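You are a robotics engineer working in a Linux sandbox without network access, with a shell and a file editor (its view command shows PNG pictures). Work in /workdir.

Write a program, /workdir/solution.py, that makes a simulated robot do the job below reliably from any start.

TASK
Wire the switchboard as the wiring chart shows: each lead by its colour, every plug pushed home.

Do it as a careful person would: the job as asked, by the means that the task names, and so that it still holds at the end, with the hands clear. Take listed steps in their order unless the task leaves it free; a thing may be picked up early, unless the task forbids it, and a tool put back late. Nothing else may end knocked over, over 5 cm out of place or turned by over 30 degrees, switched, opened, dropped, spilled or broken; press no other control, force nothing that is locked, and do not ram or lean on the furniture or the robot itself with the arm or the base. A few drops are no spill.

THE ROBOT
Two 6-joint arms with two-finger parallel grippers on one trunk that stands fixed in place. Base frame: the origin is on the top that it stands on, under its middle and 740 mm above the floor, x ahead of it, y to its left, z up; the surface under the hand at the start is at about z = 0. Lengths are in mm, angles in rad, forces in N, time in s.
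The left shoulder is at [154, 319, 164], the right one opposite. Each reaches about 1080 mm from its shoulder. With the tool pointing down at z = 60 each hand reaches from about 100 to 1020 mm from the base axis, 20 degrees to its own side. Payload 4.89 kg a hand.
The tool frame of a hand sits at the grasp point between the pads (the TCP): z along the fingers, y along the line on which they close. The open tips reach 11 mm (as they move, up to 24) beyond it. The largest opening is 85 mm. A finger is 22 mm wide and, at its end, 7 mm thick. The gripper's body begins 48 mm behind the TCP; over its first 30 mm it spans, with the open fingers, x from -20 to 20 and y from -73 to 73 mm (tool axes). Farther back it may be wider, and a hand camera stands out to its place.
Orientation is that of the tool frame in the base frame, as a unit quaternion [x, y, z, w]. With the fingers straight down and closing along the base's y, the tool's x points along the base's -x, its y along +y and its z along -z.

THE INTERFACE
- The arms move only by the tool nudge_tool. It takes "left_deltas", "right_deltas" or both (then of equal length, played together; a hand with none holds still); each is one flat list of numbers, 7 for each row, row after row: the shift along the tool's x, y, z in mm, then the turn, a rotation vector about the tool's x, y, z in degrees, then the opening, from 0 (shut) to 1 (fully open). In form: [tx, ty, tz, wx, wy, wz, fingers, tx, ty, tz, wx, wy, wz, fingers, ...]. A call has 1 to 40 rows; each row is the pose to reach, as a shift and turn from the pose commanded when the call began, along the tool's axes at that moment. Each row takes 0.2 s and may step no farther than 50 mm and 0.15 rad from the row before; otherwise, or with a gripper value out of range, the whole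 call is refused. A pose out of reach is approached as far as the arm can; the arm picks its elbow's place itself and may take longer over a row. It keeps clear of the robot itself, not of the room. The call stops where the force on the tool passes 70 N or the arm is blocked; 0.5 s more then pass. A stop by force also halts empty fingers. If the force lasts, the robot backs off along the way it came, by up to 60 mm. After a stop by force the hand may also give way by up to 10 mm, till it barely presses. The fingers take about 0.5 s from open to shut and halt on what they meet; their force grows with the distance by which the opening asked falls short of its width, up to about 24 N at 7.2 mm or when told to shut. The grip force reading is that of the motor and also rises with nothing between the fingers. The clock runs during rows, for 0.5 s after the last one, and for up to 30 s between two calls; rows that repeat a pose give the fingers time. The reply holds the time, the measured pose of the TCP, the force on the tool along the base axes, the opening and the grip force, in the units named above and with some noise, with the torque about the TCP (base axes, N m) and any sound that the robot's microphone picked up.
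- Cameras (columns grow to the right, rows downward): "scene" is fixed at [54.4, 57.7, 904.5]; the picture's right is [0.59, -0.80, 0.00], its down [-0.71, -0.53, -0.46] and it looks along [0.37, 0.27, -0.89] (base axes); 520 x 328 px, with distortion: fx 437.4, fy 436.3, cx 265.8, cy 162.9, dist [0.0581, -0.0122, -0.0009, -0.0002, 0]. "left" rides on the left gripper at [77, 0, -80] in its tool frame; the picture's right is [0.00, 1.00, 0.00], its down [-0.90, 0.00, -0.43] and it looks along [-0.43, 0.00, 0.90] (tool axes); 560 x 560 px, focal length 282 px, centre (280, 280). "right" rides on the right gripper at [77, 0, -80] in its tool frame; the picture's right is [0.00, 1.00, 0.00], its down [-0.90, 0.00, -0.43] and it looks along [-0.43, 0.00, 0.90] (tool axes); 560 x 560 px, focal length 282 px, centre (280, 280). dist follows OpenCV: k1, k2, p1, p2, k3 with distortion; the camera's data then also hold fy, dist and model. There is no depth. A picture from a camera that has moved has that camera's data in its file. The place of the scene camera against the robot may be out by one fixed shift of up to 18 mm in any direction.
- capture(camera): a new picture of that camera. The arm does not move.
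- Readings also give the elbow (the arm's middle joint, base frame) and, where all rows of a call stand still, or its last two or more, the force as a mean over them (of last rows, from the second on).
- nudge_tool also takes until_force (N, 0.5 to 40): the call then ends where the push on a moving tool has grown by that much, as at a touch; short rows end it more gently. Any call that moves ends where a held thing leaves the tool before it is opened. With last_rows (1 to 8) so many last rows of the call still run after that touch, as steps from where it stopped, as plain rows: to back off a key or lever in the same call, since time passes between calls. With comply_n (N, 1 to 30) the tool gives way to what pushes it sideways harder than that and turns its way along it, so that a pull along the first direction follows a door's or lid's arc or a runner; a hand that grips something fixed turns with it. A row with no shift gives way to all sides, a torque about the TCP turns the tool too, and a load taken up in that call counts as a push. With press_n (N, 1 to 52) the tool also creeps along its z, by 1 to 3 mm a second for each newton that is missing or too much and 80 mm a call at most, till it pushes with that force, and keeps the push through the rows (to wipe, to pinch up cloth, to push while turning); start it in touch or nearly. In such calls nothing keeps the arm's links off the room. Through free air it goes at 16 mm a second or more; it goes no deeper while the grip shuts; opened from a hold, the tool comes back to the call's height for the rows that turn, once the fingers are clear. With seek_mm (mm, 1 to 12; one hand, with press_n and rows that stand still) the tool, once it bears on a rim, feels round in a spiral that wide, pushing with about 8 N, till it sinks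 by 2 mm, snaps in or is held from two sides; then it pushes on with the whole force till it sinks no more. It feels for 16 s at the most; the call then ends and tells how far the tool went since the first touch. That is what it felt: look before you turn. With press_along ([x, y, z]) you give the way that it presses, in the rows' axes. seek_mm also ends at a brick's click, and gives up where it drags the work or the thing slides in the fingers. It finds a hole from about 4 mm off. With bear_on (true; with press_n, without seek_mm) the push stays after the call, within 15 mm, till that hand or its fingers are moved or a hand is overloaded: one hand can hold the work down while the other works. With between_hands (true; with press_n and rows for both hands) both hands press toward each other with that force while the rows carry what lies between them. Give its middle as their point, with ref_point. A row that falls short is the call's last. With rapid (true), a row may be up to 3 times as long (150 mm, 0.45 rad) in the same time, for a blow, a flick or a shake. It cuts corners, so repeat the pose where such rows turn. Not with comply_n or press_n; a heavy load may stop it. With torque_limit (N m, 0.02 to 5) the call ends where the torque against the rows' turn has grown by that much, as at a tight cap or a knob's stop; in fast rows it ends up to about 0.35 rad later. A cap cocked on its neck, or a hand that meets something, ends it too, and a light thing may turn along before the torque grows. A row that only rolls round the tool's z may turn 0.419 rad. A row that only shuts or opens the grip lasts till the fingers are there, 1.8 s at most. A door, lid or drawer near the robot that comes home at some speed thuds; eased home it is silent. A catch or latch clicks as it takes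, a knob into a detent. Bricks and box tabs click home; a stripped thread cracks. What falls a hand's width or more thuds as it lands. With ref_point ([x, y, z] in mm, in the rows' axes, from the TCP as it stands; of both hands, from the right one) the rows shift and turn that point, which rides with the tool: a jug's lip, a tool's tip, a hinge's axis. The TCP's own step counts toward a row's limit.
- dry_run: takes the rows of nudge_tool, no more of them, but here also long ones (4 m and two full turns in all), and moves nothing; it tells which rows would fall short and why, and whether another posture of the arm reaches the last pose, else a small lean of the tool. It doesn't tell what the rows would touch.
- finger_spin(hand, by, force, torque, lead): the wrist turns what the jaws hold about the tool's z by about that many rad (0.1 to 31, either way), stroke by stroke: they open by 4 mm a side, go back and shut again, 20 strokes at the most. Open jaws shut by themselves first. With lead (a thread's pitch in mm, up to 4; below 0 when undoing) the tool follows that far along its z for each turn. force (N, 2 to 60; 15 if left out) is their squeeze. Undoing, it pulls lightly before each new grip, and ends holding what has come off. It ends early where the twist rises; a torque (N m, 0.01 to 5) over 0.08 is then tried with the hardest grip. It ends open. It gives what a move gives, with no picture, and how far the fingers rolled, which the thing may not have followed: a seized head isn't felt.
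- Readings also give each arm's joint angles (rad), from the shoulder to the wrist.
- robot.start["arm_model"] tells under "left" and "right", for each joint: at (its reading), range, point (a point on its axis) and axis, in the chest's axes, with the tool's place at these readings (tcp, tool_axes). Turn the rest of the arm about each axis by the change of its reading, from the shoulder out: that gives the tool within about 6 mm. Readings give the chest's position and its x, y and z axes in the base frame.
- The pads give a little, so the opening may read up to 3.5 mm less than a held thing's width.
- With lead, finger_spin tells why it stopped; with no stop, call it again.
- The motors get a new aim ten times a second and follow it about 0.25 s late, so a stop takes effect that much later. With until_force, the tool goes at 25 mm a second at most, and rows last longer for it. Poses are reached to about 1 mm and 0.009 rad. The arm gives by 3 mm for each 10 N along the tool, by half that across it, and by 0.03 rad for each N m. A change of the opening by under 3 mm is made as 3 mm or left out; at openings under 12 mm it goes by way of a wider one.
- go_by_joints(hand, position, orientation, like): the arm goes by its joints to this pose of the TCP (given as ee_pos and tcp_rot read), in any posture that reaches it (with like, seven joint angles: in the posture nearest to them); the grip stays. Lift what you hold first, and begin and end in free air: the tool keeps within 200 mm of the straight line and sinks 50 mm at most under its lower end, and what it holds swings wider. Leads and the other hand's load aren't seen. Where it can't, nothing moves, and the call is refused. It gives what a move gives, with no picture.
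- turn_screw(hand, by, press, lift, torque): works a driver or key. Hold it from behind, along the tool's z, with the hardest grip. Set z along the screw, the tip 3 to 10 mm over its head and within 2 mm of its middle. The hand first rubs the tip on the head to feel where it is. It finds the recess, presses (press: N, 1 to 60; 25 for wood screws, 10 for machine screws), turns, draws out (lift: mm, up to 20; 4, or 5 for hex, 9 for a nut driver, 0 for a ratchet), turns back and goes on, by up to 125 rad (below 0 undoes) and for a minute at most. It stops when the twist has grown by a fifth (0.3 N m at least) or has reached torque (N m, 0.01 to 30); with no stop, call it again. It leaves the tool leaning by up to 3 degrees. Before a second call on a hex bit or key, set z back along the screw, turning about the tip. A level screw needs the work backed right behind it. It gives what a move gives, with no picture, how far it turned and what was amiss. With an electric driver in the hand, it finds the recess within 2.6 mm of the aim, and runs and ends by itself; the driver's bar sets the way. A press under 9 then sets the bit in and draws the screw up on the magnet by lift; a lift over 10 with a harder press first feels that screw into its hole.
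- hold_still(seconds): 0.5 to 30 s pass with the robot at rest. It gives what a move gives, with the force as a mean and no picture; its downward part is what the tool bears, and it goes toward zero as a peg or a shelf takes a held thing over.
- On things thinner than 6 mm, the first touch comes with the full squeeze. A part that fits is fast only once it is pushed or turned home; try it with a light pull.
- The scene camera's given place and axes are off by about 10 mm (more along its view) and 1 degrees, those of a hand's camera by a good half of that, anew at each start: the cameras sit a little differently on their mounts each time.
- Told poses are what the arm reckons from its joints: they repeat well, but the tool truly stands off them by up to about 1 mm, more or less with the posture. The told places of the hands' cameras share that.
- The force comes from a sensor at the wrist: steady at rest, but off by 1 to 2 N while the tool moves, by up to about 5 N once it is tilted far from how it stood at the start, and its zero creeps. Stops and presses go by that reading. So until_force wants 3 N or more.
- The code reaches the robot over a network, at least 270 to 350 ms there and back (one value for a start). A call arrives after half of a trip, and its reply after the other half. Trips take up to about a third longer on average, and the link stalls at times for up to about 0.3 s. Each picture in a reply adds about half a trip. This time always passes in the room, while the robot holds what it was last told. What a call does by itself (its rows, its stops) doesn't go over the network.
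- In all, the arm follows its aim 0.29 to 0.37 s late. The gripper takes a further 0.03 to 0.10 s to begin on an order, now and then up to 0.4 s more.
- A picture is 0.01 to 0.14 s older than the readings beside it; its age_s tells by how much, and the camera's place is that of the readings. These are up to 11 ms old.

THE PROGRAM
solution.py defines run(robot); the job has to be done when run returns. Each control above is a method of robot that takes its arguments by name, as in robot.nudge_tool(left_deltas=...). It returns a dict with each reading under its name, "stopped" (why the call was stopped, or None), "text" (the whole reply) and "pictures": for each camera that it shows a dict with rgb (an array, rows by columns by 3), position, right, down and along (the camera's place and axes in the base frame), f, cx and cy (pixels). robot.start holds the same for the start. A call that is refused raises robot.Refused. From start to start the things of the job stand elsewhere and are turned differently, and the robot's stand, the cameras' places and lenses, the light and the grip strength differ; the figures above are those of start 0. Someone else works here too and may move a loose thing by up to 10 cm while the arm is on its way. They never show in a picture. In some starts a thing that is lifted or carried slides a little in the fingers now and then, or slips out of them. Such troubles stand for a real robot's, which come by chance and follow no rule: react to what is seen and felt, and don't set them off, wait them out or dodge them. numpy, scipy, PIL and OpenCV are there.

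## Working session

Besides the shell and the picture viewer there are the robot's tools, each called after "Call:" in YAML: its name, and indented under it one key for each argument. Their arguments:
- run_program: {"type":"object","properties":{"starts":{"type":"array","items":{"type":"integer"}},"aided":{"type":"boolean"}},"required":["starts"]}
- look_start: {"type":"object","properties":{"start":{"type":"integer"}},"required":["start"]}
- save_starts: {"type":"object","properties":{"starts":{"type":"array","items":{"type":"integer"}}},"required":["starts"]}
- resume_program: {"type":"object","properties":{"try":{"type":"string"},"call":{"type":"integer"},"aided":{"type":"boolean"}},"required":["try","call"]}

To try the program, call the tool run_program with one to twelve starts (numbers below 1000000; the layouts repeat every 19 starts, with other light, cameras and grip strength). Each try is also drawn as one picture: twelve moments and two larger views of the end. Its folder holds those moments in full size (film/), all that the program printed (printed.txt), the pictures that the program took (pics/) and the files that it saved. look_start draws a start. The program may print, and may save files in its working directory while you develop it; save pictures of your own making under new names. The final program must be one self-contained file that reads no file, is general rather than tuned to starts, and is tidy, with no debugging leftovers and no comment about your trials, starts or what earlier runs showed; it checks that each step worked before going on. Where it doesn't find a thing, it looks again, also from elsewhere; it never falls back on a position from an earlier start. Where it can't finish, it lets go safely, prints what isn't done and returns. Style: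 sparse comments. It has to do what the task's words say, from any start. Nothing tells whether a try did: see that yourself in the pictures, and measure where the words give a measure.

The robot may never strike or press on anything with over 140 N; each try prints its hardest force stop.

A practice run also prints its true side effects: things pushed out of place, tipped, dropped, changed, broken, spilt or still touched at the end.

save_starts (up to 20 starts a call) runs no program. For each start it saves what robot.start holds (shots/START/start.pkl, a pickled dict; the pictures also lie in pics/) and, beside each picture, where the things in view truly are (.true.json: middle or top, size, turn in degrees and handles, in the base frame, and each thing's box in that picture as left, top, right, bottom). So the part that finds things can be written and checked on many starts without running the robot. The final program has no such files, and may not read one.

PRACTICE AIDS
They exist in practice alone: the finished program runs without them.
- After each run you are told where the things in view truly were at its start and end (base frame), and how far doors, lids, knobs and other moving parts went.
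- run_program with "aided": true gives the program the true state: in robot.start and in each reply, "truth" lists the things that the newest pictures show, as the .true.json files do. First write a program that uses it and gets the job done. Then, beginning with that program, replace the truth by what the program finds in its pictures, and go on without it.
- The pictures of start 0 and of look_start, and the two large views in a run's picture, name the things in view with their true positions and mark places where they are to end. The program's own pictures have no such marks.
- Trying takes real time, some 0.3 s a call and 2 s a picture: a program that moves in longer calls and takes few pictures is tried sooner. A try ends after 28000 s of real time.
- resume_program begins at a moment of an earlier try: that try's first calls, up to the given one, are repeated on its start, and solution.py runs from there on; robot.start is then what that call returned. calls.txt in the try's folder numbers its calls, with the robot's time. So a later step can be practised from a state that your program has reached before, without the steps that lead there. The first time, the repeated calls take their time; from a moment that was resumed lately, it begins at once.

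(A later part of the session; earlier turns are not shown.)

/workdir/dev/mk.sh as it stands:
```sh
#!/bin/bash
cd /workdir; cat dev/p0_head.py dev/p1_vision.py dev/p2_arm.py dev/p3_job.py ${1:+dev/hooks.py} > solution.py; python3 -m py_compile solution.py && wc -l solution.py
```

```bash
cd /workdir && cat dev/p3_job.py
```

```text
def grip_pose(target, grip):
    """The tool's pose for a grip on a plug or a piece of cord, with the fingers no lower than the table."""
    R = orient(heading_of(target.axis) + grip.turn, grip.tilt, grip.roll)
    tips = lattice([-FINGER_HALF_WIDTH, FINGER_HALF_WIDTH], np.array([-1, 1]) * (grip.opening / 2 + FINGER_THICKNESS),
                   [FINGER_REACH]).reshape(-1, 3)
    point = target.centre - grip.back * target.axis
    depth = max(17.0, (-(tips @ R.T)[:, 2].min() - point[2]) / -R[2, 2])
    return point - depth * R[:, 2], R


def in_the_way(points, p, R, opening):
    """How many of the points lie between the fingers or where they come down."""
    q = (points - p) @ R
    return int(((np.abs(q[:, 0]) < FINGER_HALF_WIDTH + 1) & (q[:, 2] < FINGER_REACH)
                & (np.abs(q[:, 1]) < opening / 2 + FINGER_THICKNESS + 1)).sum())


def tilt_of(held):
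    """The tool's tilt at which a held plug is level."""
    return float(np.degrees(np.arctan2(held.axis[2], -held.axis[0])))


def finger_gap(held):
    """The room left between the fingers and the module once a held plug is home."""
    R = orient(0, tilt_of(held))
    front = R @ (held.centre + BODY_HALF * held.axis)
    edge = np.array([[-FINGER_HALF_WIDTH, 0, z] for z in np.arange(FINGER_REACH, -25, -2)]) @ R.T - front
    return -edge[edge[:, 2] < MODULE_HEIGHT - SOCKET_HEIGHT, 0].max(initial=-99.0)


def fit_to_push(held):
    return 8 < held.centre[2] < 23 and -13 < tilt_of(held) < 26 and finger_gap(held) > 1.5


class Job:
    """Looks, makes one move with one lead, and looks again, till all plugs are home."""

    def __init__(self, robot):
        self.robot = robot
        self.arm = Arm(robot, "left")
        self.mount, self.white = np.zeros(6), None
        self.sockets = self.wiring = None
        self.undone = ["nothing is wired"]
        self.doubtful = set()
        self.misses = []
        self.parked = Counter()

    def look(self):
        view = View(self.robot.capture(camera="left")["pictures"]["left"], self.mount)
        if self.white is not None:
            view.set_labels(self.white, self.arm.p, self.arm.R, self.arm.width)
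        return view

    def place(self, back, left, height):
        """A point given from the middle of the row of sockets."""
        return self.sockets.mean(axis=0) * [1, 1, 0] - back * self.inward + left * self.left + height * UP

    def look_from(self, stations):
        """Views from those of the stations (back, left, height, heading, tilt) that the hand can get to."""
        self.arm.opening = 85.0
        views = []
        for *where, heading, tilt in stations:
            path = self.arm.route([(self.place(*where), orient(self.facing + heading, tilt))])
            if path:
                self.arm.follow(path)
                views.append(self.look())
        return views

    def find_board(self):
        arm = self.arm
        for ahead, aside, height, tilt in ((290, -160, 175, 30), (260, -130, 200, 25), (260, -230, 210, 25),
                                           (310, -70, 220, 20), (330, -160, 240, 35), (290, -330, 220, 25)):
            arm.hub = arm.base + [ahead - 20, aside - 30, 0]
            path = arm.route([(arm.base * [1, 1, 0] + [ahead, aside, height], orient(0, tilt))])
            if not path:
                continue
            arm.follow(path)
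            first = self.look()
            row = find_sockets(first)
            if row is None:
                continue
            self.set_sockets(row)
            views = [first] + self.look_from([(60, 100, 140, 30, 10), (60, 80, 140, -35, 10), (60, 20, 110, 0, -8),
                                              (60, -100, 140, -35, 10), (60, -100, 140, 35, 10), (50, -90, 120, 0, 35)])
            try:
                self.mount, row = calibrate(views, row)
            except Trouble:
                continue
            self.set_sockets(row)
            for view in views:
                view.set_mount(self.mount)
            self.white = table_white(views, row)
            return
        raise Trouble("the switchboard was not found")

    def set_sockets(self, row):
        self.sockets = row
        self.left = unit(row[0] - row[-1])
        self.inward = np.cross(self.left, UP)
        self.facing = heading_of(self.inward)
        self.arm.hub = self.place(100, -25, 0)

    def find_wiring(self):
        for station in ((40, 0, 300, 0, 50), (20, 50, 280, 0, 45), (20, -60, 280, 0, 45), (60, 0, 330, 0, 40)):
            for view in self.look_from([station]):
                self.wiring = read_chart(view)
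                if self.wiring:
                    return
        raise Trouble("the chart could not be read")

    def map_table(self):
        """Finds the open table, the wall on its left, and how high the hand has to stay elsewhere."""
        views = self.look_from([(100, 155, 260, 0, 0), (160, 60, 250, 0, -15), (50, 0, 230, 0, 0),
                                (100, -255, 260, 0, 0), (210, -230, 250, 0, -15)])
        middle = self.place(0, 0, 0)
        self.cells = lattice(middle[0] + np.arange(-420, 140, 2), middle[1] + np.arange(-440, 380, 2), [0])[:, :, 0]
        back, left = (middle - self.cells) @ self.inward, (self.cells - middle) @ self.left
        board = (back < 9) & (np.abs(left) < SOCKET_ROW[0] + 45)
        self.table = table_map(views, self.cells) & ~board
        rows = np.abs(back[:, back.shape[1] // 2] - 130) < 90
        self.arm.wall = np.median(np.where(self.table, self.cells[..., 1], -np.inf)[rows].max(axis=1)) + 4
        self.heights = np.select([self.table, self.cells[..., 1] > self.arm.wall - 4, board & (back > 0),
                                  board & (back > -20), board], [0, 1000, 14, MODULE_HEIGHT + 3, 90], UNKNOWN_HEIGHT)
        self.heights = ndimage.maximum_filter(self.heights, size=5)

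    def hand_is_clear(self, p, R, scene):
        """Whether the hand at this pose keeps off all that stands on the table, and off the plugs that are in."""
        sections = np.concatenate([np.linspace(a, b, 6) for a, b in zip(HAND_SECTIONS, HAND_SECTIONS[1:])])
        points = p + np.concatenate([lattice(np.linspace(a, b, 5), [-w, -0.6 * w, 0.6 * w, w], [z]).reshape(-1, 3)
                                     for a, b, w, z in sections]) @ R.T
        index = np.clip(np.rint((points - self.cells[0, 0])[:, :2] / 2).astype(int), 0, np.array(self.table.shape) - 1)
        heights = self.heights[index[:, 0], index[:, 1]]
        for plug in scene.seated.values():
            offset = points - plug.centre
            over = (np.abs(offset @ self.left) < BODY_RADIUS + 4) & (offset @ self.inward > -30)
            heights = np.where(over, np.maximum(heights, SOCKET_HEIGHT + BODY_RADIUS + 4), heights)
        return not np.any((heights > 0) & (points[:, 2] < heights))

    def survey(self):
        """Finds all plugs; where one is missing, looks from more places."""
        stations = [(130, 145, 220, 0, 0), (50, 0, 230, 0, 0), (150, -165, 220, 0, 0)]
        nearest_first = stations if (self.arm.p - self.place(0, 0, 0)) @ self.left > 0 else stations[::-1]
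        views = self.look_from(nearest_first)
        scene = self.read_scene(views)
        for more in ([(190, -230, 250, 0, -15), (160, 60, 250, 0, -15)],
                     [(60, 160, 170, 30, 0), (60, 0, 170, -30, 0), (60, -170, 170, -30, 0)]):
            if len(scene.seated) + len(scene.loose) < len(self.sockets):
                views = views + self.look_from(more)
                scene = self.read_scene(views)
        return scene

    def read_scene(self, views):
        seated, proud, loose = {}, set(), []
        for k, colour in enumerate(self.wiring):
            plug, out = plug_in_socket(views, colour, self.sockets[k], self.inward)
            if plug:
                seated[k] = plug
                if out > 1.8 or k in self.doubtful:
                    proud.add(k)
        allowed = ndimage.binary_dilation(self.table, iterations=4)
        for colour in COLOURS:
            own = [plug for plug in seated.values() if plug.colour == colour]
            if len(own) < 2:
                loose += [settled(plug) for plug in find_plugs(views, self.cells, allowed, colour, own)]
        self.undone = [f"the {colour} plug for socket {k + 1} from the left is not home"
                       for k, colour in enumerate(self.wiring) if k in proud or k not in seated]
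        return Scene(views, seated, proud, loose)

    def sockets_of(self, colour):
        return [k for k, own in enumerate(self.wiring) if own == colour]

    def is_short(self, colour):
        return np.ptp(SOCKET_ROW[self.sockets_of(colour)]) < 200

    def tasks(self, scene):
        """The groups of sockets still to be filled: both of a short lead's, or one of a long lead's."""
        groups = []
        for colour in COLOURS:
            pair = self.sockets_of(colour)
            groups += [pair] if self.is_short(colour) else [pair[:1], pair[1:]]
        return [group for group in groups if any(k not in scene.seated for k in group)]

    def covers(self, task, points):
        """Whether the cord will hang over these points once the task's sockets are filled."""
        offset = points - self.place(0, 0, 0)
        margin = 22 if len(task) == 2 else 35
        along = offset @ self.left
        return ((offset @ self.inward > -140) & (along < SOCKET_ROW[task[0]] + margin)
                & (along > SOCKET_ROW[task[-1]] - margin))

    def plugs_for(self, task, scene):
        """The loose plugs that can serve a task, each with its socket, in the order in which they go in best."""
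        colour = self.wiring[task[0]]
        empty = [k for k in self.sockets_of(colour) if k not in scene.seated]
        plugs = sorted((p for p in scene.loose if p.colour == colour), key=lambda p: -p.centre @ self.left)
        if len(plugs) == len(empty):
            pairs = list(zip(plugs, empty))
        else:
            pairs = [(p, min(empty, key=lambda k: np.linalg.norm(self.sockets[k] - p.centre))) for p in plugs]
        pairs = [(p, k) for p, k in pairs if k in task]
        leftward = sum((self.sockets[k] - p.centre) @ self.left for p, k in pairs) > 0
        return pairs if leftward else pairs[::-1]

    def advance(self, scene):
        """Makes the next move. No cord is to end up over plugs that have yet to be picked up."""
        if scene.proud:
            return self.push_again(min(scene.proud), scene)
        tasks = [task for task in self.tasks(scene) if self.plugs_for(task, scene)]
        if not tasks:
            raise Trouble("a plug was not found")

        def covered(task):
            return [p for p in scene.loose if p.colour != self.wiring[task[0]] and self.covers(task, p.centre)]

        def waits_for(task, other):
            return (task[0] < other[0] < task[-1]
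                    or any(p is q for p in covered(task) for q, _ in self.plugs_for(other, scene)))

        short = [task for task in tasks if len(task) == 2]
        free = [task for task in tasks if not any(waits_for(task, other) for other in tasks)]
        ready = ([task for task in short if any(k in scene.seated for k in task)]
                 + [task for task in free if task in short]
                 + [task for task in free if any(waits_for(other, task) for other in short)])
        if not ready:
            movable = [task for task in short if self.parked[self.wiring[task[0]]] < 3
                       and any(waits_for(other, task) for other in tasks)]
            if movable:
                task = max(movable, key=lambda t: min(np.linalg.norm(self.sockets[k] - p.centre)
                                                      for p, k in self.plugs_for(t, scene)))
                return self.park(task, scene)
        self.wire((ready + free + tasks)[0], scene)

    def wire(self, task, scene):
        pairs = self.plugs_for(task, scene)
        choice = self.pick_one([plug for plug, _ in pairs], scene)
        if choice is None:
            return
        index, held = choice
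        plug, k = pairs[index]
        if not fit_to_push(held):
            return self.lay_aside(held, plug, scene)
        if len(pairs) == 2 and np.linalg.norm(pairs[1 - index][0].centre - self.sockets[k]) > 280:
            k, second = pairs[0][1], pairs[1][1]
            self.hang(self.place(60, SOCKET_ROW[second], 0), orient(self.facing, tilt_of(held)))
        self.insert(held, k, scene)

    def park(self, task, scene):
        """Lays a short lead down behind the places where the cords will hang."""
        pairs = self.plugs_for(task, scene)
        self.parked[self.wiring[task[0]]] += 1
        choice = self.pick_one([plug for plug, _ in pairs], scene)
        if choice is None:
            return
        index, held = choice
        plug, k = pairs[index]
        way = self.left * np.sign((self.sockets[k] - plug.centre) @ self.left)
        R = orient(heading_of(way), tilt_of(held))
        behind = (self.place(0, 0, 0) - self.cells) @ self.inward > 205
        p = self.free_spot(plug, held, R, scene, behind)
        self.hang(p - 110 * way, R)
        self.put_down(p, R)

    def hang(self, point, R):
        """Lifts the held lead clear of the others and takes it over a point."""
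        arm = self.arm
        for share in (0.0, 0.3, 0.6, 1.0):
            rise = (arm.p + share * (arm.hub - arm.p)) * [1, 1, 0] + HANGING_HEIGHT * UP
            path = arm.route([(rise, orient(heading_of(-arm.R[:, 0])))])
            if path:
                arm.follow(path, 25.0)
                break
        path = arm.route([(point * [1, 1, 0] + HANGING_HEIGHT * UP, R)])
        if path:
            arm.follow(path, 20.0)

    def free_spot(self, plug, held, R, scene, allowed):
        """The tool's place for laying a held plug near where it was, clear of all else and easy to reach."""
        labels = np.array([view.labels_at(self.cells + 2 * UP) for view in scene.views])
        others = ((labels < BARE) & (labels != COLOURS.index(plug.colour))).any(axis=0)
        room = 2 * ndimage.distance_transform_edt(self.table & ~others)
        for other in scene.loose + list(scene.seated.values()):
            distance = np.linalg.norm((self.cells - other.centre)[..., :2], axis=2)
            allowed = allowed & (distance > (35 if np.linalg.norm(other.centre - plug.centre) > 10 else 20))
        for k, other in scene.seated.items():
            if other.colour == plug.colour and self.is_short(plug.colour):
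                allowed = allowed & (np.linalg.norm(self.cells - other.centre, axis=2) < 170)
        allowed = (allowed & (np.linalg.norm((self.cells - self.arm.base)[..., :2], axis=2) > 270)
                   & (self.cells[..., 1] < self.arm.wall - 110) & ((self.place(0, 0, 0) - self.cells) @ self.inward > 60))
        cost = np.linalg.norm(self.cells - plug.centre, axis=2) + 8 * np.clip(28 - room, 0, None)
        tried = []
        for spot in self.cells[allowed][np.argsort(cost[allowed])]:
            if len(tried) < 30 and all(np.linalg.norm(spot - other) > 15 for other in tried):
                tried.append(spot)
                p = spot + BODY_RADIUS * UP - R @ held.centre
                p[2] = FINGER_REACH
                if self.hand_is_clear(p, R, scene) and self.arm.route([(p + 70 * UP, R), (p, R)]):
                    return p
        raise Trouble("there is no room to lay the lead")

    def put_down(self, p, R):
        self.arm.travel(p + 70 * UP, R, 20.0)
        self.arm.feel(p - 3 * UP, R)
        self.release()

    def lay_aside(self, held, plug, scene):
        """Lays a plug that is not held well, or is held by its cord, where a good grip can be had."""
        heading = heading_of(self.arm.R @ held.axis)
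        R = orient(heading - np.clip(heading - self.facing, -30, 30), np.clip(tilt_of(held), -10, 20))
        self.put_down(self.free_spot(plug, held, R, scene, self.table), R)

    def release(self):
        arm = self.arm
        arm.set_fingers(22.0)
        arm.go(arm.p + max(TRAVEL_HEIGHT - arm.p[2], 55.0) * UP)

    def missed_at(self, target):
        return sum(np.linalg.norm(point - target.centre) < 12 for point in self.misses)

    def plan_grip(self, target, scene, cord=False):
        """The best grip that the hand can get to, and how much is in its way; None if there is none."""
        clutter = clutter_around(scene.views, target, 2.5 if cord else BODY_RADIUS)
        options = []
        for tilt, roll in itertools.product((0, 6, 12, 20, -5, -10, -20, -30),
                                            (0,) if cord else (0, 5, 10, 15, 21, -5, -10, -15, -21)):
            for back, opening, turn in (((0, 16, 0), (0, 18, 12), (0, 18, -12)) if cord else
                                        ((3, 22, 0), (3, 17.5, 0), (7, 22, 0), (7, 17.5, 0), (11, 18, 0), (-5, 18, 0),
                                         (4, 23, 9), (4, 23, -9))):
                grip = Grip(back, opening, turn, tilt, roll)
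                p, R = grip_pose(target, grip)
                crowd = in_the_way(clutter, p, R, opening)
                cost = crowd + 0.6 * abs(tilt) + abs(roll) + 0.04 * roll ** 2 + abs(turn) + abs(back - 3) + (opening < 20)
                if not cord:
                    held = Plug(target.colour, R.T @ (target.centre - p), R.T @ target.axis)
                    cost += 0 if 8 < held.centre[2] < 24.5 and -13 < tilt_of(held) < 26 and finger_gap(held) > 3 else 25
                options.append((cost, crowd, grip))
        no_way = set()
        for _, crowd, grip in sorted(options):
            p, R = grip_pose(target, grip)
            if grip[2:] not in no_way and self.hand_is_clear(p, R, scene):
                if self.arm.route([(p + 70 * UP, R), (p, R)]):
                    return grip, crowd
                no_way.add(grip[2:])
        return None

    def pick_one(self, plugs, scene):
        """Picks up the first plug that lies free and tells which, and how it is held.

        If none does, it moves one by its cord instead and returns None.
        """
        plans = []
        for index, plug in enumerate(plugs):
            grip, crowd = self.plan_grip(plug, scene) or (None, np.inf)
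            plans.append((crowd + 0.6 * CLUTTER_LIMIT * self.missed_at(plug), index, grip))
            if plans[-1][0] < CLUTTER_LIMIT / 3:
                break
        trouble, index, grip = min(plans)
        if trouble > CLUTTER_LIMIT and self.move_by_cord(plugs[index], scene):
            return None
        if grip is None:
            raise Trouble("a plug is out of reach")
        return index, self.pick(plugs[index], grip, scene)

    def pick(self, plug, grip, scene):
        arm = self.arm
        p, R = grip_pose(plug, grip)
        arm.opening = grip.opening
        arm.follow(arm.route([(p + 70 * UP, R), (p, R)])[:-1])
        view = self.look()
        self.misses.append(plug.centre)
        if likeness(fit_plug(plug, [view], np.array([1.5, 1.5, 1, 5, 3])), [view]) < 0.62:
            raise Trouble("the plug is not where it was seen")
        plug = settled(fit_plug(plug, scene.views + [view], np.array([5, 5, 2, 15, 5])))
        p, R = grip_pose(plug, grip)
        self.close_on(p, R, grip, plug.centre, 25.0)
        if not 10.5 < arm.width < 14.2:
            raise Trouble("the fingers did not close on the plug alone")
        held = Plug(plug.colour, arm.R.T @ (plug.centre - arm.p) * [1, 0, 1], unit(arm.R.T @ plug.axis * [1, 0, 1]))
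        arm.go(arm.p + 65 * UP, R, 15.0)
        held, _ = self.check_hold(held)
        self.misses.pop()
        return held

    def close_on(self, p, R, grip, point, deepest):
        """Feels its way down beside a point, and shuts the fingers if it lies between them."""
        arm = self.arm
        arm.go(p + 42 * UP, R)
        arm.settle(p + 42 * UP, R)
        on_table = point[2] < 8.5
        touched = arm.feel(p - 3 * UP * on_table, R)
        if (point - arm.p) @ R[:, 2] > deepest + 5 * abs(R[2, 1]):
            raise Trouble("a finger came down on something")
        if touched and abs(grip.roll) > 5:
            arm.opening = 15.5  # the lower finger rises as it closes, so follow it down
            arm.nudge([(arm.p - (0.6 + 5 * abs(R[2, 1])) * UP, R)] * 2)
        arm.set_fingers(0.0)

    def check_hold(self, held):
        """The plug's pose in the hand as a new picture shows it, and how far it has slid."""
        arm = self.arm
        view = self.look()
        plug = Plug(held.colour, arm.p + arm.R @ held.centre, arm.R @ held.axis)
        plug = fit_plug(plug, [view], np.array([1.5, 0.5, 1.5, 1, 1]), arm.R[:, 1], rear_only=True)
        if not 10.5 < arm.width < 14.2 or likeness(plug, [view]) < 0.5:
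            raise Trouble("the plug is not in the hand as it should be")
        centre = arm.R.T @ (plug.centre - arm.p) * [1, 0, 1]
        slid = np.linalg.norm(centre - held.centre)
        return (held._replace(centre=centre) if slid > 2.0 else held), slid

    def move_by_cord(self, plug, scene):
        """Takes a plug's cord and lays the plug where it can be gripped; tells whether there was a way to."""
        arm = self.arm
        for piece in cord_pieces(scene.views, self.cells, plug):
            plan = None if self.missed_at(piece) else self.plan_grip(piece, scene, cord=True)
            if plan and plan[1] < CLUTTER_LIMIT / 3:
                p, R = grip_pose(piece, plan[0])
                self.misses.append(piece.centre)
                arm.opening = plan[0].opening
                arm.follow(arm.route([(p + 70 * UP, R), (p, R)])[:-1])
                self.close_on(p, R, plan[0], piece.centre, 27.0)
                if not 0.5 < arm.width < 6:
                    raise Trouble("the fingers did not close on the cord alone")
                held = Plug(plug.colour, R.T @ (plug.centre - arm.p), np.array([-1.0, 0.0, 0.0]))
                arm.go(arm.p + 65 * UP, R, 15.0)
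                self.lay_aside(held, plug, scene)
                return True
        return False

    def socket_pose(self, held, k, roll, gap):
        """The tool's pose with the held plug's pin on a socket's axis, a gap before it."""
        R = Rotation.from_rotvec(roll * self.inward, degrees=True).as_matrix() @ orient(self.facing, tilt_of(held))
        return self.sockets[k] - gap * self.inward - R @ (held.centre + PIN_TIP * held.axis), R

    def insert(self, held, k, scene):
        arm = self.arm
        for roll in (0, 5, 10, 15):
            p, R = self.socket_pose(held, k, roll, 10)
            path = arm.route([(p - 20 * self.inward + 35 * UP, R), (p, R), (p + 22 * self.inward, R)])
            if path:
                break
        else:
            raise Trouble("the hand has no clear way to the socket")
        arm.follow(path[:-1], 22.0)
        for attempt in range(3):
            held, slid = self.check_hold(held)
            if not fit_to_push(held):
                break
            p, R = self.socket_pose(held, k, roll, 4)
            arm.go(p, R)
            arm.settle(p, R)
            arm.feel(p + 10 * self.inward, R, 4.0, 1.0)
            snapped = (attempt > 0 or slid > 2.0) and arm.press(self.inward, 20, seek_mm=3 + 2 * attempt)
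            snapped = arm.press(self.inward, 21) or snapped
            if not snapped and (arm.p - p) @ self.inward > 4 + 4.5:
                snapped = arm.press(self.inward, 33)
            if snapped:
                return self.leave_plug(k)
            arm.go(*self.socket_pose(held, k, roll, 10), step=8.0)
        arm.go(arm.p - 20 * self.inward + 35 * UP)
        self.lay_aside(held, Plug(held.colour, self.place(100, SOCKET_ROW[k], BODY_RADIUS), self.inward), scene)

    def leave_plug(self, k):
        """Lets go of a plug that was pushed in, and looks whether it is home."""
        arm = self.arm
        arm.go(arm.p + 0.25 * (arm.force @ self.inward) * self.inward)
        self.release()
        plug, out = plug_in_socket([self.look()], self.wiring[k], self.sockets[k], self.inward)
        if plug is None or out > 1.6:
            self.doubtful.add(k)

    def push_again(self, k, scene):
        """Grips a plug that stands out of its socket and pushes it home."""
        arm = self.arm
        self.doubtful.discard(k)
        for roll in (0, 5, 10, 15):
            grip = Grip(5, 20, 0, 0, roll)
            p, R = grip_pose(scene.seated[k], grip)
            path = arm.route([(p + 55 * UP, R), (p, R), (p + 10 * self.inward, R)])
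            if path:
                arm.opening = grip.opening
                arm.follow(path[:-2])
                self.close_on(p, R, grip, scene.seated[k].centre, 22.0)
                arm.press(self.inward, 28)
                return self.leave_plug(k)
        raise Trouble("the hand has no clear way to the socket")

    def recover(self):
        """Sets down what the hand may hold, opens it and takes it up."""
        arm = self.arm
        try:
            if arm.opening == 0 and arm.width > 1 and arm.p[2] > 70:
                arm.feel(arm.p * [1, 1, 0] + 45 * UP, arm.R)
            if arm.opening == 0:
                arm.set_fingers(22.0)
            if arm.p[2] < TRAVEL_HEIGHT:
                arm.go(arm.p * [1, 1, 0] + TRAVEL_HEIGHT * UP)
        except (Trouble, self.robot.Refused):
            pass

    def run(self):
        other = Arm(self.robot, "right")
        other.go([other.p[0] - 30, -230.0, max(other.p[2], 350.0)])
        self.find_board()
        self.find_wiring()
        self.map_table()
        for _ in range(40):
            try:
                scene = self.survey()
                if not self.undone:
                    return
                self.advance(scene)
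            except (Trouble, self.robot.Refused):
                self.recover()
        self.survey()


def run(robot):
    job = Job(robot)
    try:
        job.run()
    except (Trouble, robot.Refused) as trouble:
        print("Stopped:", trouble)
        job.recover()
    for item in job.undone:
        print("Not done:", item)
```

```bash
cd /workdir && dev/mk.sh h
```

```text
1139 solution.py
```

Call:
run_program:
  starts: [0,1]
  aided: true

```text
start 0: the program ran to its end; ended at 512 s after 360 calls; force stops 0; side effects: none; picture: runs/012_start0/film.png
truly, at the start (base frame, mm): brown lead middle [267.0, 139.0, 3.0]; brown plug middle [345.0, 158.0, 6.0], turned -101.0 degrees; brown plug middle [331.0, 91.0, 6.0], turned -101.0 degrees; red lead middle [274.0, 415.0, 3.0]; red plug middle [353.0, 418.0, 6.0], turned -113.0 degrees; red plug middle [327.0, 356.0, 6.0], turned -113.0 degrees; yellow lead middle [295.0, 226.0, 3.0]; yellow plug middle [347.0, 286.0, 6.0], turned -66.0 degrees; yellow plug middle [375.0, 224.0, 6.0], turned -66.0 degrees; blue lead middle [215.0, 264.0, 2.0]; blue plug middle [316.0, 502.0, 6.0], turned -84.0 degrees; blue plug middle [367.0, 55.0, 6.0], turned -83.0 degrees; pump plunger middle [430.0, -95.0, 60.0], turned -90.0 degrees; pump barrel middle [360.0, -95.0, 52.0], turned -90.0 degrees; dip tube middle [285.0, -95.0, 57.0], turned -90.0 degrees; starch bottle middle [310.0, -245.0, 64.0], turned -90.0 degrees
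truly, at the end (base frame, mm): brown lead middle [349.0, 401.0, 27.0]; brown plug middle [417.0, 460.0, 36.0], turned -90.0 degrees; brown plug middle [417.0, 340.0, 36.0], turned -91.0 degrees; red lead middle [345.0, 255.0, 29.0]; red plug middle [417.0, 290.0, 36.0], turned -90.0 degrees; red plug middle [417.0, 220.0, 36.0], turned -90.0 degrees; yellow lead middle [344.0, 134.0, 34.0]; yellow plug middle [416.0, 170.0, 37.0], turned -89.0 degrees; yellow plug middle [416.0, 100.0, 37.0], turned -90.0 degrees; blue lead middle [268.0, 242.0, 11.0]; blue plug middle [417.0, 410.0, 36.0], turned -90.0 degrees; blue plug middle [417.0, 50.0, 36.0], turned -90.0 degrees; starch bottle middle [310.0, -245.0, 64.0], turned -90.0 degrees; dip tube middle [285.0, -95.0, 57.0], turned -90.0 degrees; pump barrel middle [360.0, -95.0, 52.0], turned -90.0 degrees; pump plunger middle [430.0, -95.0, 60.0], turned -90.0 degrees

start 1: the program ran to its end; ended at 806 s after 458 calls; force stops 0; side effects: none; picture: runs/012_start1/film.png
truly, at the start (base frame, mm): brown lead middle [305.0, 111.0, 3.0]; brown plug middle [383.0, 130.0, 6.0], turned -102.0 degrees; brown plug middle [369.0, 63.0, 6.0], turned -101.0 degrees; red lead middle [258.0, 361.0, 3.0]; red plug middle [323.0, 407.0, 6.0], turned -80.0 degrees; red plug middle [335.0, 339.0, 6.0], turned -80.0 degrees; yellow lead middle [284.0, 204.0, 3.0]; yellow plug middle [326.0, 272.0, 6.0], turned -56.0 degrees; yellow plug middle [363.0, 215.0, 6.0], turned -56.0 degrees; blue lead middle [245.0, 257.0, 2.0]; blue plug middle [379.0, 478.0, 6.0], turned -92.0 degrees; blue plug middle [366.0, 29.0, 6.0], turned -92.0 degrees; pump plunger middle [430.0, -95.0, 60.0], turned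 -90.0 degrees; pump barrel middle [360.0, -95.0, 52.0], turned -90.0 degrees; dip tube middle [285.0, -95.0, 57.0], turned -90.0 degrees; wiring chart middle [637.0, 312.0, 132.0], turned -89.0 degrees
truly, at the end (base frame, mm): brown lead middle [349.0, 400.0, 30.0]; brown plug middle [416.0, 459.0, 37.0], turned -89.0 degrees; brown plug middle [416.0, 340.0, 37.0], turned -91.0 degrees; red lead middle [345.0, 255.0, 30.0]; red plug middle [417.0, 290.0, 36.0], turned -90.0 degrees; red plug middle [417.0, 220.0, 36.0], turned -90.0 degrees; yellow lead middle [345.0, 134.0, 32.0]; yellow plug middle [416.0, 170.0, 37.0], turned -89.0 degrees; yellow plug middle [417.0, 100.0, 36.0], turned -90.0 degrees; blue lead middle [267.0, 240.0, 11.0]; blue plug middle [417.0, 410.0, 36.0], turned -90.0 degrees; blue plug middle [417.0, 50.0, 36.0], turned -90.0 degrees; leaflet middle [629.0, -265.0, 133.0], turned -90.0 degrees; starch bottle middle [310.0, -245.0, 64.0], turned -90.0 degrees; pump plunger middle [430.0, -95.0, 60.0], turned -90.0 degrees; spray head middle [445.0, -300.0, 25.0], turned -90.0 degrees
```

```bash
cd /workdir && cat runs/012_start0/out.txt | cut -c1-220; echo ======; cat runs/012_start1/out.txt | cut -c1-220; cat runs/012_start*/printed.txt
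```

```text
  map_table wall 569 mount [-0.2  0.1 -0.4 -4.2 -0.9  9.8] sockets [430.4 460.2  36. ] [430.8  50.2  36. ]
   read_scene 3 views in proud[] [br(345,158,6 h-11 p0) br(331,91,6 h-12 p-0) re(353,419,6 h-22 p0) re(327,357,6 h-23 p0) ye(348,287,6 h24 p0) ye(376,224,6 h23 p0) bl(368,54,6 h5 p-0) bl(316,503,6 h7 p-0)]
  > park [[0 2] ] t52
    plan_grip br(345,158,6 h-11 p0) [G(3, 22, 0, 0, 0) 0]
     close_on [ 0.3 -0.2  0.5] w12.0 F[0.  0.1 1.2]
     check_hold held(-2.6,19.1,t-0)->[held(-2.6,19.1,t-0) 1.6] TRUE held(-2.0,18.9,t-0) w12.0
    free_spot [224.6 154.8  25. ]
   > hang [[224.7  44.8  25. ] ] t72
   read_scene 3 views in proud[] [br(225,157,8 h87 p-1) br(346,50,6 h16 p-0) re(353,419,6 h-23 p1) re(327,357,6 h-23 p0) ye(348,287,6 h24 p0) ye(375,224,6 h23 p0) bl(316,503,6 h8 p-1) bl(365,68,6 h12 p-1)]
  > wire [[5 6] ] t102
    plan_grip ye(375,224,6 h23 p0) [G(3, 22, 0, 0, 0) 0]
     close_on [-0.2 -0.7  0.6] w12.0 F[0.  0.1 2.1]
     check_hold held(-3.5,19.2,t-1)->[held(-3.5,19.2,t-1) 1.4] TRUE held(-2.4,19.3,t-0) w12.0
   > insert [held(-3.5,19.2,t-1) 6 ] t123
     check_hold held(-3.5,19.2,t-1)->[held(-0.6,20.5,t-1) 3.2] TRUE held(-2.6,20.2,t-0) w12.0
     press 20 {'seek_mm': 3} SNAP [415.5  99.4  57.3] F[-2.  -0.5  0.7]
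     press 21  none [415.8  99.4  57.6] F[-21.1   1.    5.5]
    out 1 yellow 0.9
   read_scene 3 views in6 proud[] [br(224,157,8 h87 p-1) br(346,50,6 h16 p-0) re(353,419,6 h-23 p1) re(327,357,6 h-23 p0) ye(338,237,6 h64 p0) bl(316,503,6 h7 p-1) bl(365,68,7 h11 p-1)]
  > wire [[5 6] ] t153
    plan_grip ye(338,237,6 h64 p0) [G(3, 22, 0, 0, 0) 0]
     close_on [-0.5  0.1  0.5] w12.7 F[ 0.3 -0.2  1.2]
     check_hold held(-3.2,19.0,t-1)->[held(-3.2,19.0,t-1) 1.2] TRUE held(-2.4,19.2,t0) w12.7
   > insert [held(-3.2,19.0,t-1) 5 ] t174
     check_hold held(-3.2,19.0,t-1)->[held(-0.4,20.0,t-1) 2.9] TRUE held(-1.3,19.2,t-0) w12.7
     press 20 {'seek_mm': 3} SNAP [416.1 169.7  57.1] F[-2.   0.2 -0.5]
     press 21  none [416.7 169.6  56.8] F[-21.    1.5   4.8]
    out 1 yellow 0.5
   read_scene 3 views in56 proud[] [br(225,157,6 h87 p-1) br(346,51,6 h16 p-0) re(353,419,6 h-23 p0) re(327,357,6 h-23 p0) bl(316,503,6 h7 p-0) bl(365,68,6 h11 p-1)]
  > wire [[3 4] ] t204
    plan_grip re(327,357,6 h-23 p0) [G(3, 22, 0, 0, 0) 0]
     close_on [-0.3 -0.2  0.2] w12.0 F[0.1 0.8 1.1]
     check_hold held(-3.2,18.8,t-1)->[held(-3.2,18.8,t-1) 1.8] TRUE held(-2.9,19.2,t0) w12.0
   > insert [held(-3.2,18.8,t-1) 4 ] t220
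     check_hold held(-3.2,18.8,t-1)->[held(-3.2,18.8,t-1) 0.2] TRUE held(-2.9,19.1,t0) w12.0
     press 21  SNAP [414.1 219.9  55.3] F[-19.4  -1.5   8.3]
    out 1 red 0.1
   read_scene 3 views in456 proud[] [br(225,157,9 h87 p-1) br(346,51,6 h16 p0) re(340,358,6 h62 p-0) bl(316,503,6 h8 p-1) bl(365,68,6 h11 p-1)]
  > wire [[3 4] ] t248
    plan_grip re(340,358,6 h62 p-0) [G(3, 22, 0, 0, 0) 0]
     close_on [-0.2  0.   0.2] w12.7 F[-0.2 -0.9  1.5]
     check_hold held(-3.2,19.0,t-0)->[held(-3.2,19.0,t-0) 0.7] TRUE held(-2.2,18.8,t-0) w12.7
   > insert [held(-3.2,19.0,t-0) 3 ] t267
     check_hold held(-3.2,19.0,t-0)->[held(-3.2,19.0,t-0) 1.3] TRUE held(-1.6,18.7,t-0) w12.7
     press 21  SNAP [415.5 289.7  54.8] F[-19.4  -2.6   7.8]
    out 1 red -0.4
   read_scene 3 views in3456 proud[] [br(224,157,6 h87 p-0) br(346,50,6 h16 p-0) bl(316,503,6 h8 p-1) bl(365,68,6 h12 p-1)]
  > wire [[1] ] t293
    plan_grip bl(316,503,6 h8 p-1) [G(3, 22, 0, 0, 10) 0]
     close_on [ 0.7  0.3 -0.8] w12.5 F[ 0.1 -0.9  3.1]
     check_hold held(-2.3,21.0,t0)->[held(-2.3,21.0,t0) 0.8] TRUE held(-1.1,21.5,t0) w12.5
   > insert [held(-2.3,21.0,t0) 1 ] t317
     check_hold held(-2.3,21.0,t0)->[held(-2.3,21.0,t0) 0.0] TRUE held(-1.8,21.0,t-0) w12.5
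     press 21  SNAP [414.9 410.2  57.3] F[-16.9   0.5   4.3]
    out 1 blue -0.6
   read_scene 3 views in13456 proud[] [br(225,157,9 h87 p-1) br(346,51,6 h16 p-0) bl(365,68,6 h13 p0)]
  > wire [[0 2] ] t340
    plan_grip br(225,157,9 h87 p-1) [G(3, 22, 0, 0, 0) 0]
     close_on [ 0.3 -0.5  0.5] w12.0 F[ 0.4 -0.5  0.1]
     check_hold held(-3.4,17.6,t4)->[held(-3.4,17.6,t4) 0.1] TRUE held(-3.5,19.5,t6) w12.0
   > hang [[370.5 340.2   0. ] ] t357
   > insert [held(-3.4,17.6,t4) 0 ] t364
     check_hold held(-3.4,17.6,t4)->[held(-3.4,17.6,t4) 0.4] TRUE held(-2.3,19.4,t6) w12.0
     press 21  SNAP [413.  456.9  55. ] F[-13.   -0.8   5.9]
    out 1 brown -0.6
   read_scene 3 views in013456 proud[] [br(355,356,6 h-38 p0) bl(360,71,6 h10 p-0)]
  > wire [[0 2] ] t392
    plan_grip br(355,356,6 h-38 p0) [G(3, 22, 0, 0, 0) 0]
     close_on [-0.1 -0.3  0.1] w12.7 F[0.3 0.1 1.3]
     check_hold held(-2.8,18.8,t-0)->[held(-2.8,18.8,t-0) 1.8] TRUE held(-2.8,19.0,t1) w12.7
   > insert [held(-2.8,18.8,t-0) 2 ] t411
     check_hold held(-2.8,18.8,t-0)->[held(1.0,19.8,t-0) 4.0] TRUE held(-2.7,18.2,t1) w12.7
     press 20 {'seek_mm': 3} SNAP [414.9 340.   55.7] F[-1.7  0.1  0.1]
     press 21  none [416.  339.8  55.2] F[-20.5   2.4   3.8]
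    out 1 brown -0.3
    out 3 brown 4.6
   read_scene 3 views in0123456 proud[2] [bl(361,70,6 h9 p-1)]
  > push_again [2 ] t440
    close_on [0.6 0.1 0. ] w12.7 F[-0.1  2.3  0.7]
    press 28  none [412.6 340.1  51.4] F[-24.8   4.5   3.5]
    out 1 brown 0.2
   read_scene 3 views in0123456 proud[] [bl(360,71,6 h10 p0)]
  > wire [[7] ] t472
    plan_grip bl(360,71,6 h10 p0) [G(3, 22, 0, 0, 0) 6]
     close_on [ 0.2 -0.3  1. ] w12.0 F[ 0.  -0.4  0.9]
     check_hold held(-2.8,19.6,t-1)->[held(-2.8,19.6,t-1) 1.2] TRUE held(-2.3,19.4,t1) w12.0
   > insert [held(-2.8,19.6,t-1) 7 ] t486
     check_hold held(-2.8,19.6,t-1)->[held(-2.8,19.6,t-1) 0.6] TRUE held(-1.8,19.9,t0) w12.0
     press 21  SNAP [414.4  49.8  56.3] F[-19.1  -2.2   6.9]
    out 1 blue 0.2
    out 3 brown 1.7
   read_scene 3 views in01234567 proud[] []
END cpu 32 []
======
  map_table wall 570 mount [ 0.1  0.3 -0.1  2.3 -8.  -4.7] sockets [428.6 460.8  36. ] [429.1  50.8  36. ]
   read_scene 3 views in proud[] [br(369,64,6 h-12 p-0) br(382,131,6 h-12 p-0) re(322,408,6 h11 p-0) re(334,341,6 h10 p-0) ye(324,273,6 h34 p-0) ye(362,216,6 h33 p-0) bl(378,479,6 h-1 p-0) bl(365,29,6 h-3 p-1)]
  > park [[0 2] ] t57
    plan_grip br(382,131,6 h-12 p-0) [G(3, 22, 0, 0, 0) 0]
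     close_on [ 0.6 -0.3 -0.7] w12.0 F[-0.4  0.4  0.6]
     check_hold held(-2.4,18.1,t0)->[held(-2.4,18.1,t0) 1.3] TRUE held(-2.6,18.0,t-0) w12.0
    free_spot [222.8  17.3  25. ]
   > hang [[223.  -92.7  25. ] ] t77
   read_scene 3 views in proud[] [br(222,18,6 h86 p1) re(322,408,6 h11 p-1) re(334,340,6 h9 p0) ye(324,274,6 h27 p-0) ye(361,217,6 h26 p0) bl(365,29,6 h-3 p-1) bl(378,479,6 h-1 p-0)]
   read_scene 5 views in proud[] [br(222,18,6 h87 p10) re(322,408,6 h11 p-1) re(334,341,6 h9 p0) ye(324,274,6 h27 p-0) ye(361,217,6 h26 p0) bl(365,29,6 h-3 p-0) bl(378,479,6 h-1 p-0)]
   read_scene 8 views in proud[] [br(222,18,7 h86 p2) re(322,407,6 h11 p-1) re(334,340,6 h9 p-0) ye(361,217,6 h26 p-0) ye(324,273,6 h27 p-0) bl(378,479,6 h-1 p-0) bl(365,29,6 h-3 p-0)]
  > wire [[5 6] ] t140
    plan_grip ye(361,217,6 h26 p-0) [G(3, 22, 0, 0, 0) 0]
     close_on [-0.6 -0.6 -0.4] w12.0 F[-0.2 -0.6  0.5]
     check_hold held(-3.6,18.4,t1)->[held(-3.6,18.4,t1) 0.8] TRUE held(-4.3,18.2,t1) w12.0
   > insert [held(-3.6,18.4,t1) 6 ] t174
     check_hold held(-3.6,18.4,t1)->[held(-3.6,18.4,t1) 1.6] TRUE held(-3.9,19.3,t1) w12.0
     press 21  SNAP [412.4 100.3  54.5] F[-15.6  -1.1   2.7]
    out 1 yellow 0.9
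   read_scene 3 views in6 proud[] [br(222,18,7 h87 p1) re(322,407,6 h10 p-0) re(334,340,6 h10 p-0) ye(325,239,7 h69 p1) bl(378,479,6 h-1 p-0) bl(365,30,6 h-3 p-1)]
   read_scene 5 views in6 proud[] [br(222,19,8 h87 p10) re(322,407,6 h10 p-0) re(334,340,6 h9 p-0) ye(325,239,7 h69 p1) bl(378,479,6 h-1 p-0) bl(365,29,6 h-3 p-0)]
   read_scene 8 views in6 proud[] [br(222,19,7 h86 p2) re(322,407,6 h11 p-1) re(334,340,6 h9 p-0) ye(325,238,7 h70 p2) bl(378,479,6 h-0 p-1) bl(365,29,6 h-3 p-0)]
  > wire [[5 6] ] t233
    plan_grip ye(325,238,7 h70 p2) [G(3, 22, 0, 0, 0) 5]
     close_on [ 0.6  0.3 -0.3] w12.8 F[-0.2  0.   1.8]
     check_hold held(-2.4,18.2,t-1)->[held(-2.4,18.2,t-1) 1.0] TRUE held(-2.4,18.0,t0) w12.8
   > insert [held(-2.4,18.2,t-1) 5 ] t266
     check_hold held(-2.4,18.2,t-1)->[held(0.2,19.4,t-1) 2.9] TRUE held(-2.7,18.5,t1) w12.8
     press 20 {'seek_mm': 3} SNAP [414.9 169.5  56.3] F[-2.9 -0.1 -0.1]
     press 21  none [415.2 169.5  56.5] F[-21.5   2.    4.6]
    out 1 yellow 0.0
   read_scene 3 views in56 proud[] [br(222,18,7 h86 p2) re(334,340,6 h10 p-0) re(322,407,6 h10 p-0) bl(378,479,6 h-1 p-0) bl(365,29,6 h-4 p-1)]
   read_scene 5 views in56 proud[] [br(222,18,7 h87 p10) re(322,407,6 h10 p-0) re(334,340,6 h10 p-0) bl(378,479,6 h-1 p-0) bl(365,29,6 h-3 p-0)]
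   read_scene 8 views in56 proud[] [br(222,18,7 h86 p2) re(322,408,6 h11 p-1) re(334,340,6 h9 p-0) bl(378,479,6 h-1 p-0) bl(365,29,6 h-3 p-0)]
  > wire [[3 4] ] t326
    plan_grip re(334,340,6 h9 p-0) [G(3, 22, 0, 0, 0) 1]
     close_on [-0.   0.1 -0.9] w12.0 F[-0.4  0.1  1.1]
     check_hold held(-3.0,17.9,t0)->[held(-3.0,17.9,t0) 0.9] TRUE held(-3.5,17.7,t0) w12.0
   > insert [held(-3.0,17.9,t0) 4 ] t358
     check_hold held(-3.0,17.9,t0)->[held(-3.0,17.9,t0) 0.9] TRUE held(-3.4,18.8,t0) w12.0
     press 21  SNAP [413.  220.2  54.6] F[-19.4  -1.3   4.8]
    out 1 red -0.1
   read_scene 3 views in456 proud[] [br(222,18,6 h87 p1) re(321,360,6 h71 p0) bl(378,479,6 h-1 p-0) bl(365,29,6 h-3 p-1)]
   read_scene 5 views in456 proud[] [br(222,18,7 h88 p11) re(322,360,6 h71 p-0) bl(378,479,6 h-1 p-0) bl(365,29,6 h-3 p-0)]
   read_scene 8 views in456 proud[] [br(222,19,8 h86 p5) re(322,360,6 h71 p0) bl(378,479,6 h-1 p-0) bl(365,29,6 h-3 p-0)]
  > wire [[3 4] ] t414
    plan_grip re(322,360,6 h71 p0) [G(3, 22, 0, 0, 0) 0]
     close_on [ 0.2  0.1 -0.7] w12.8 F[0.9 0.1 1. ]
     check_hold held(-2.9,18.0,t-1)->[held(-2.9,18.0,t-1) 0.6] TRUE held(-1.7,17.5,t0) w12.8
   > insert [held(-2.9,18.0,t-1) 3 ] t444
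     check_hold held(-2.9,18.0,t-1)->[held(-2.9,18.0,t-1) 1.5] TRUE held(-2.2,17.8,t0) w12.8
     press 21  SNAP [414.7 289.9  54.2] F[-19.8  -1.2   4.9]
    out 1 red -0.8
   read_scene 3 views in3456 proud[] [br(222,18,6 h87 p1) bl(378,479,6 h-1 p-0) bl(365,29,6 h-2 p-0)]
   read_scene 5 views in3456 proud[] [br(222,18,7 h87 p10) bl(378,479,6 h-1 p-0) bl(365,29,6 h-2 p-0)]
   read_scene 8 views in3456 proud[] [br(222,18,7 h86 p2) bl(378,479,6 h-1 p-1) bl(365,29,6 h-2 p-0)]
  > wire [[1] ] t496
    plan_grip bl(378,479,6 h-1 p-1) [G(3, 22, 0, 12, 5) 0]
     close_on [ 0.   0.2 -1.3] w12.0 F[0.2 0.  0.6]
     check_hold held(-3.1,21.9,t12)->[held(-3.1,21.9,t12) 1.3] TRUE held(-3.9,22.2,t12) w12.0
   > insert [held(-3.1,21.9,t12) 1 ] t524
     check_hold held(-3.1,21.9,t12)->[held(-3.1,21.9,t12) 1.1] TRUE held(-3.9,22.3,t12) w12.0
     press 21  SNAP [408.1 410.   57.5] F[-20.1  -0.6   4.8]
    out 1 blue -1.4
   read_scene 3 views in13456 proud[] [br(222,18,7 h86 p1) bl(365,29,6 h-3 p-1)]
   read_scene 5 views in13456 proud[] [br(222,18,7 h87 p9) bl(365,29,6 h-3 p-0)]
   read_scene 8 views in13456 proud[] [br(222,18,7 h86 p2) bl(365,29,6 h-3 p-0)]
  > wire [[0 2] ] t575
    plan_grip br(222,18,7 h86 p2) [G(3, 22, 0, 0, 0) 0]
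     close_on [-0.1 -0.5 -0.5] w12.0 F[-0.5  0.2  1.3]
     check_hold held(-3.4,17.9,t-2)->[held(-5.4,17.1,t-2) 2.1] TRUE held(-4.3,18.1,t3) w12.0
   > insert [held(-5.4,17.1,t-2) 2 ] t603
     check_hold held(-5.4,17.1,t-2)->[held(-5.4,17.1,t-2) 1.5] TRUE held(-4.5,17.9,t3) w12.0
     press 21  none [403.3 340.7  53.1] F[-21.7   2.2   6.3]
     check_hold held(-5.4,17.1,t-2)->[held(-5.4,17.1,t-2) 1.5] TRUE held(-5.5,17.8,t2) w12.0
     press 20 {'seek_mm': 5} none [409.5 339.9  57. ] F[-2.3  1.   0.5]
     press 21  none [409.8 339.9  57.4] F[-20.8   2.5   6.2]
     press 33  none [410.6 340.2  56.9] F[-32.3   2.4   8.6]
!! insert Trouble('the hand did not get where it was sent (None)') [399.9 340.6  52.9] 12.0
 > recover [] t643
   read_scene 3 views in13456 proud[] [br(402,335,6 h-16 p0) br(298,222,6 h-72 p0) bl(368,31,6 h-12 p-0)]
  > wire [[0 2] ] t656
    plan_grip br(402,335,6 h-16 p0) [G(3, 22, 0, 12, 0) 0]
     close_on [-0.1  0.1 -0.6] w12.4 F[0.3 1.  1.2]
     check_hold held(-3.3,21.0,t12)->[held(-3.3,21.0,t12) 1.4] TRUE held(-3.6,20.1,t15) w12.4
   > insert [held(-3.3,21.0,t12) 0 ] t674
     check_hold held(-3.3,21.0,t12)->[held(-5.1,19.9,t12) 2.1] TRUE held(-4.2,20.4,t14) w12.4
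     press 20 {'seek_mm': 3} SNAP [409.4 457.   57. ] F[-2.   0.8  0. ]
     press 21  none [409.8 456.9  57.2] F[-18.9   1.4   4.1]
    out 1 brown -1.6
   read_scene 3 views in013456 proud[] [br(311,334,6 h-66 p0) bl(368,31,6 h-11 p-0)]
  > wire [[0 2] ] t708
    plan_grip br(311,334,6 h-66 p0) [G(3, 22, 0, 0, 0) 0]
     close_on [ 0.6 -0.1 -0.5] w12.8 F[0.2 0.7 1. ]
     check_hold held(-2.7,18.2,t-0)->[held(-5.1,17.7,t-0) 2.4] TRUE held(-4.0,17.0,t-0) w12.8
   > insert [held(-5.1,17.7,t-0) 2 ] t727
     check_hold held(-5.1,17.7,t-0)->[held(-3.2,18.6,t-0) 2.0] TRUE held(-4.1,17.2,t-0) w12.8
     press 20 {'seek_mm': 3} SNAP [413.4 339.6  55.5] F[-1.7  0.5  0.3]
     press 21  none [413.8 339.6  55.7] F[-20.7  -0.2   4.9]
    out 1 brown -0.9
   read_scene 3 views in0123456 proud[] [bl(368,31,6 h-12 p-1)]
  > wire [[7] ] t762
    plan_grip bl(368,31,6 h-12 p-1) [G(3, 22, 0, 0, 0) 0]
     close_on [-0.  -0.5 -0.6] w12.0 F[-0.8  0.1  0.9]
     check_hold held(-2.9,18.0,t1)->[held(-2.9,18.0,t1) 1.4] TRUE held(-4.6,18.2,t0) w12.0
   > insert [held(-2.9,18.0,t1) 7 ] t777
     check_hold held(-2.9,18.0,t1)->[held(-2.9,18.0,t1) 0.3] TRUE held(-4.1,18.1,t0) w12.0
     press 21  SNAP [412.2  50.2  54.4] F[-17.2   0.1   3.5]
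    out 1 blue 0.3
   read_scene 3 views in01234567 proud[] []
END cpu 149 []
```

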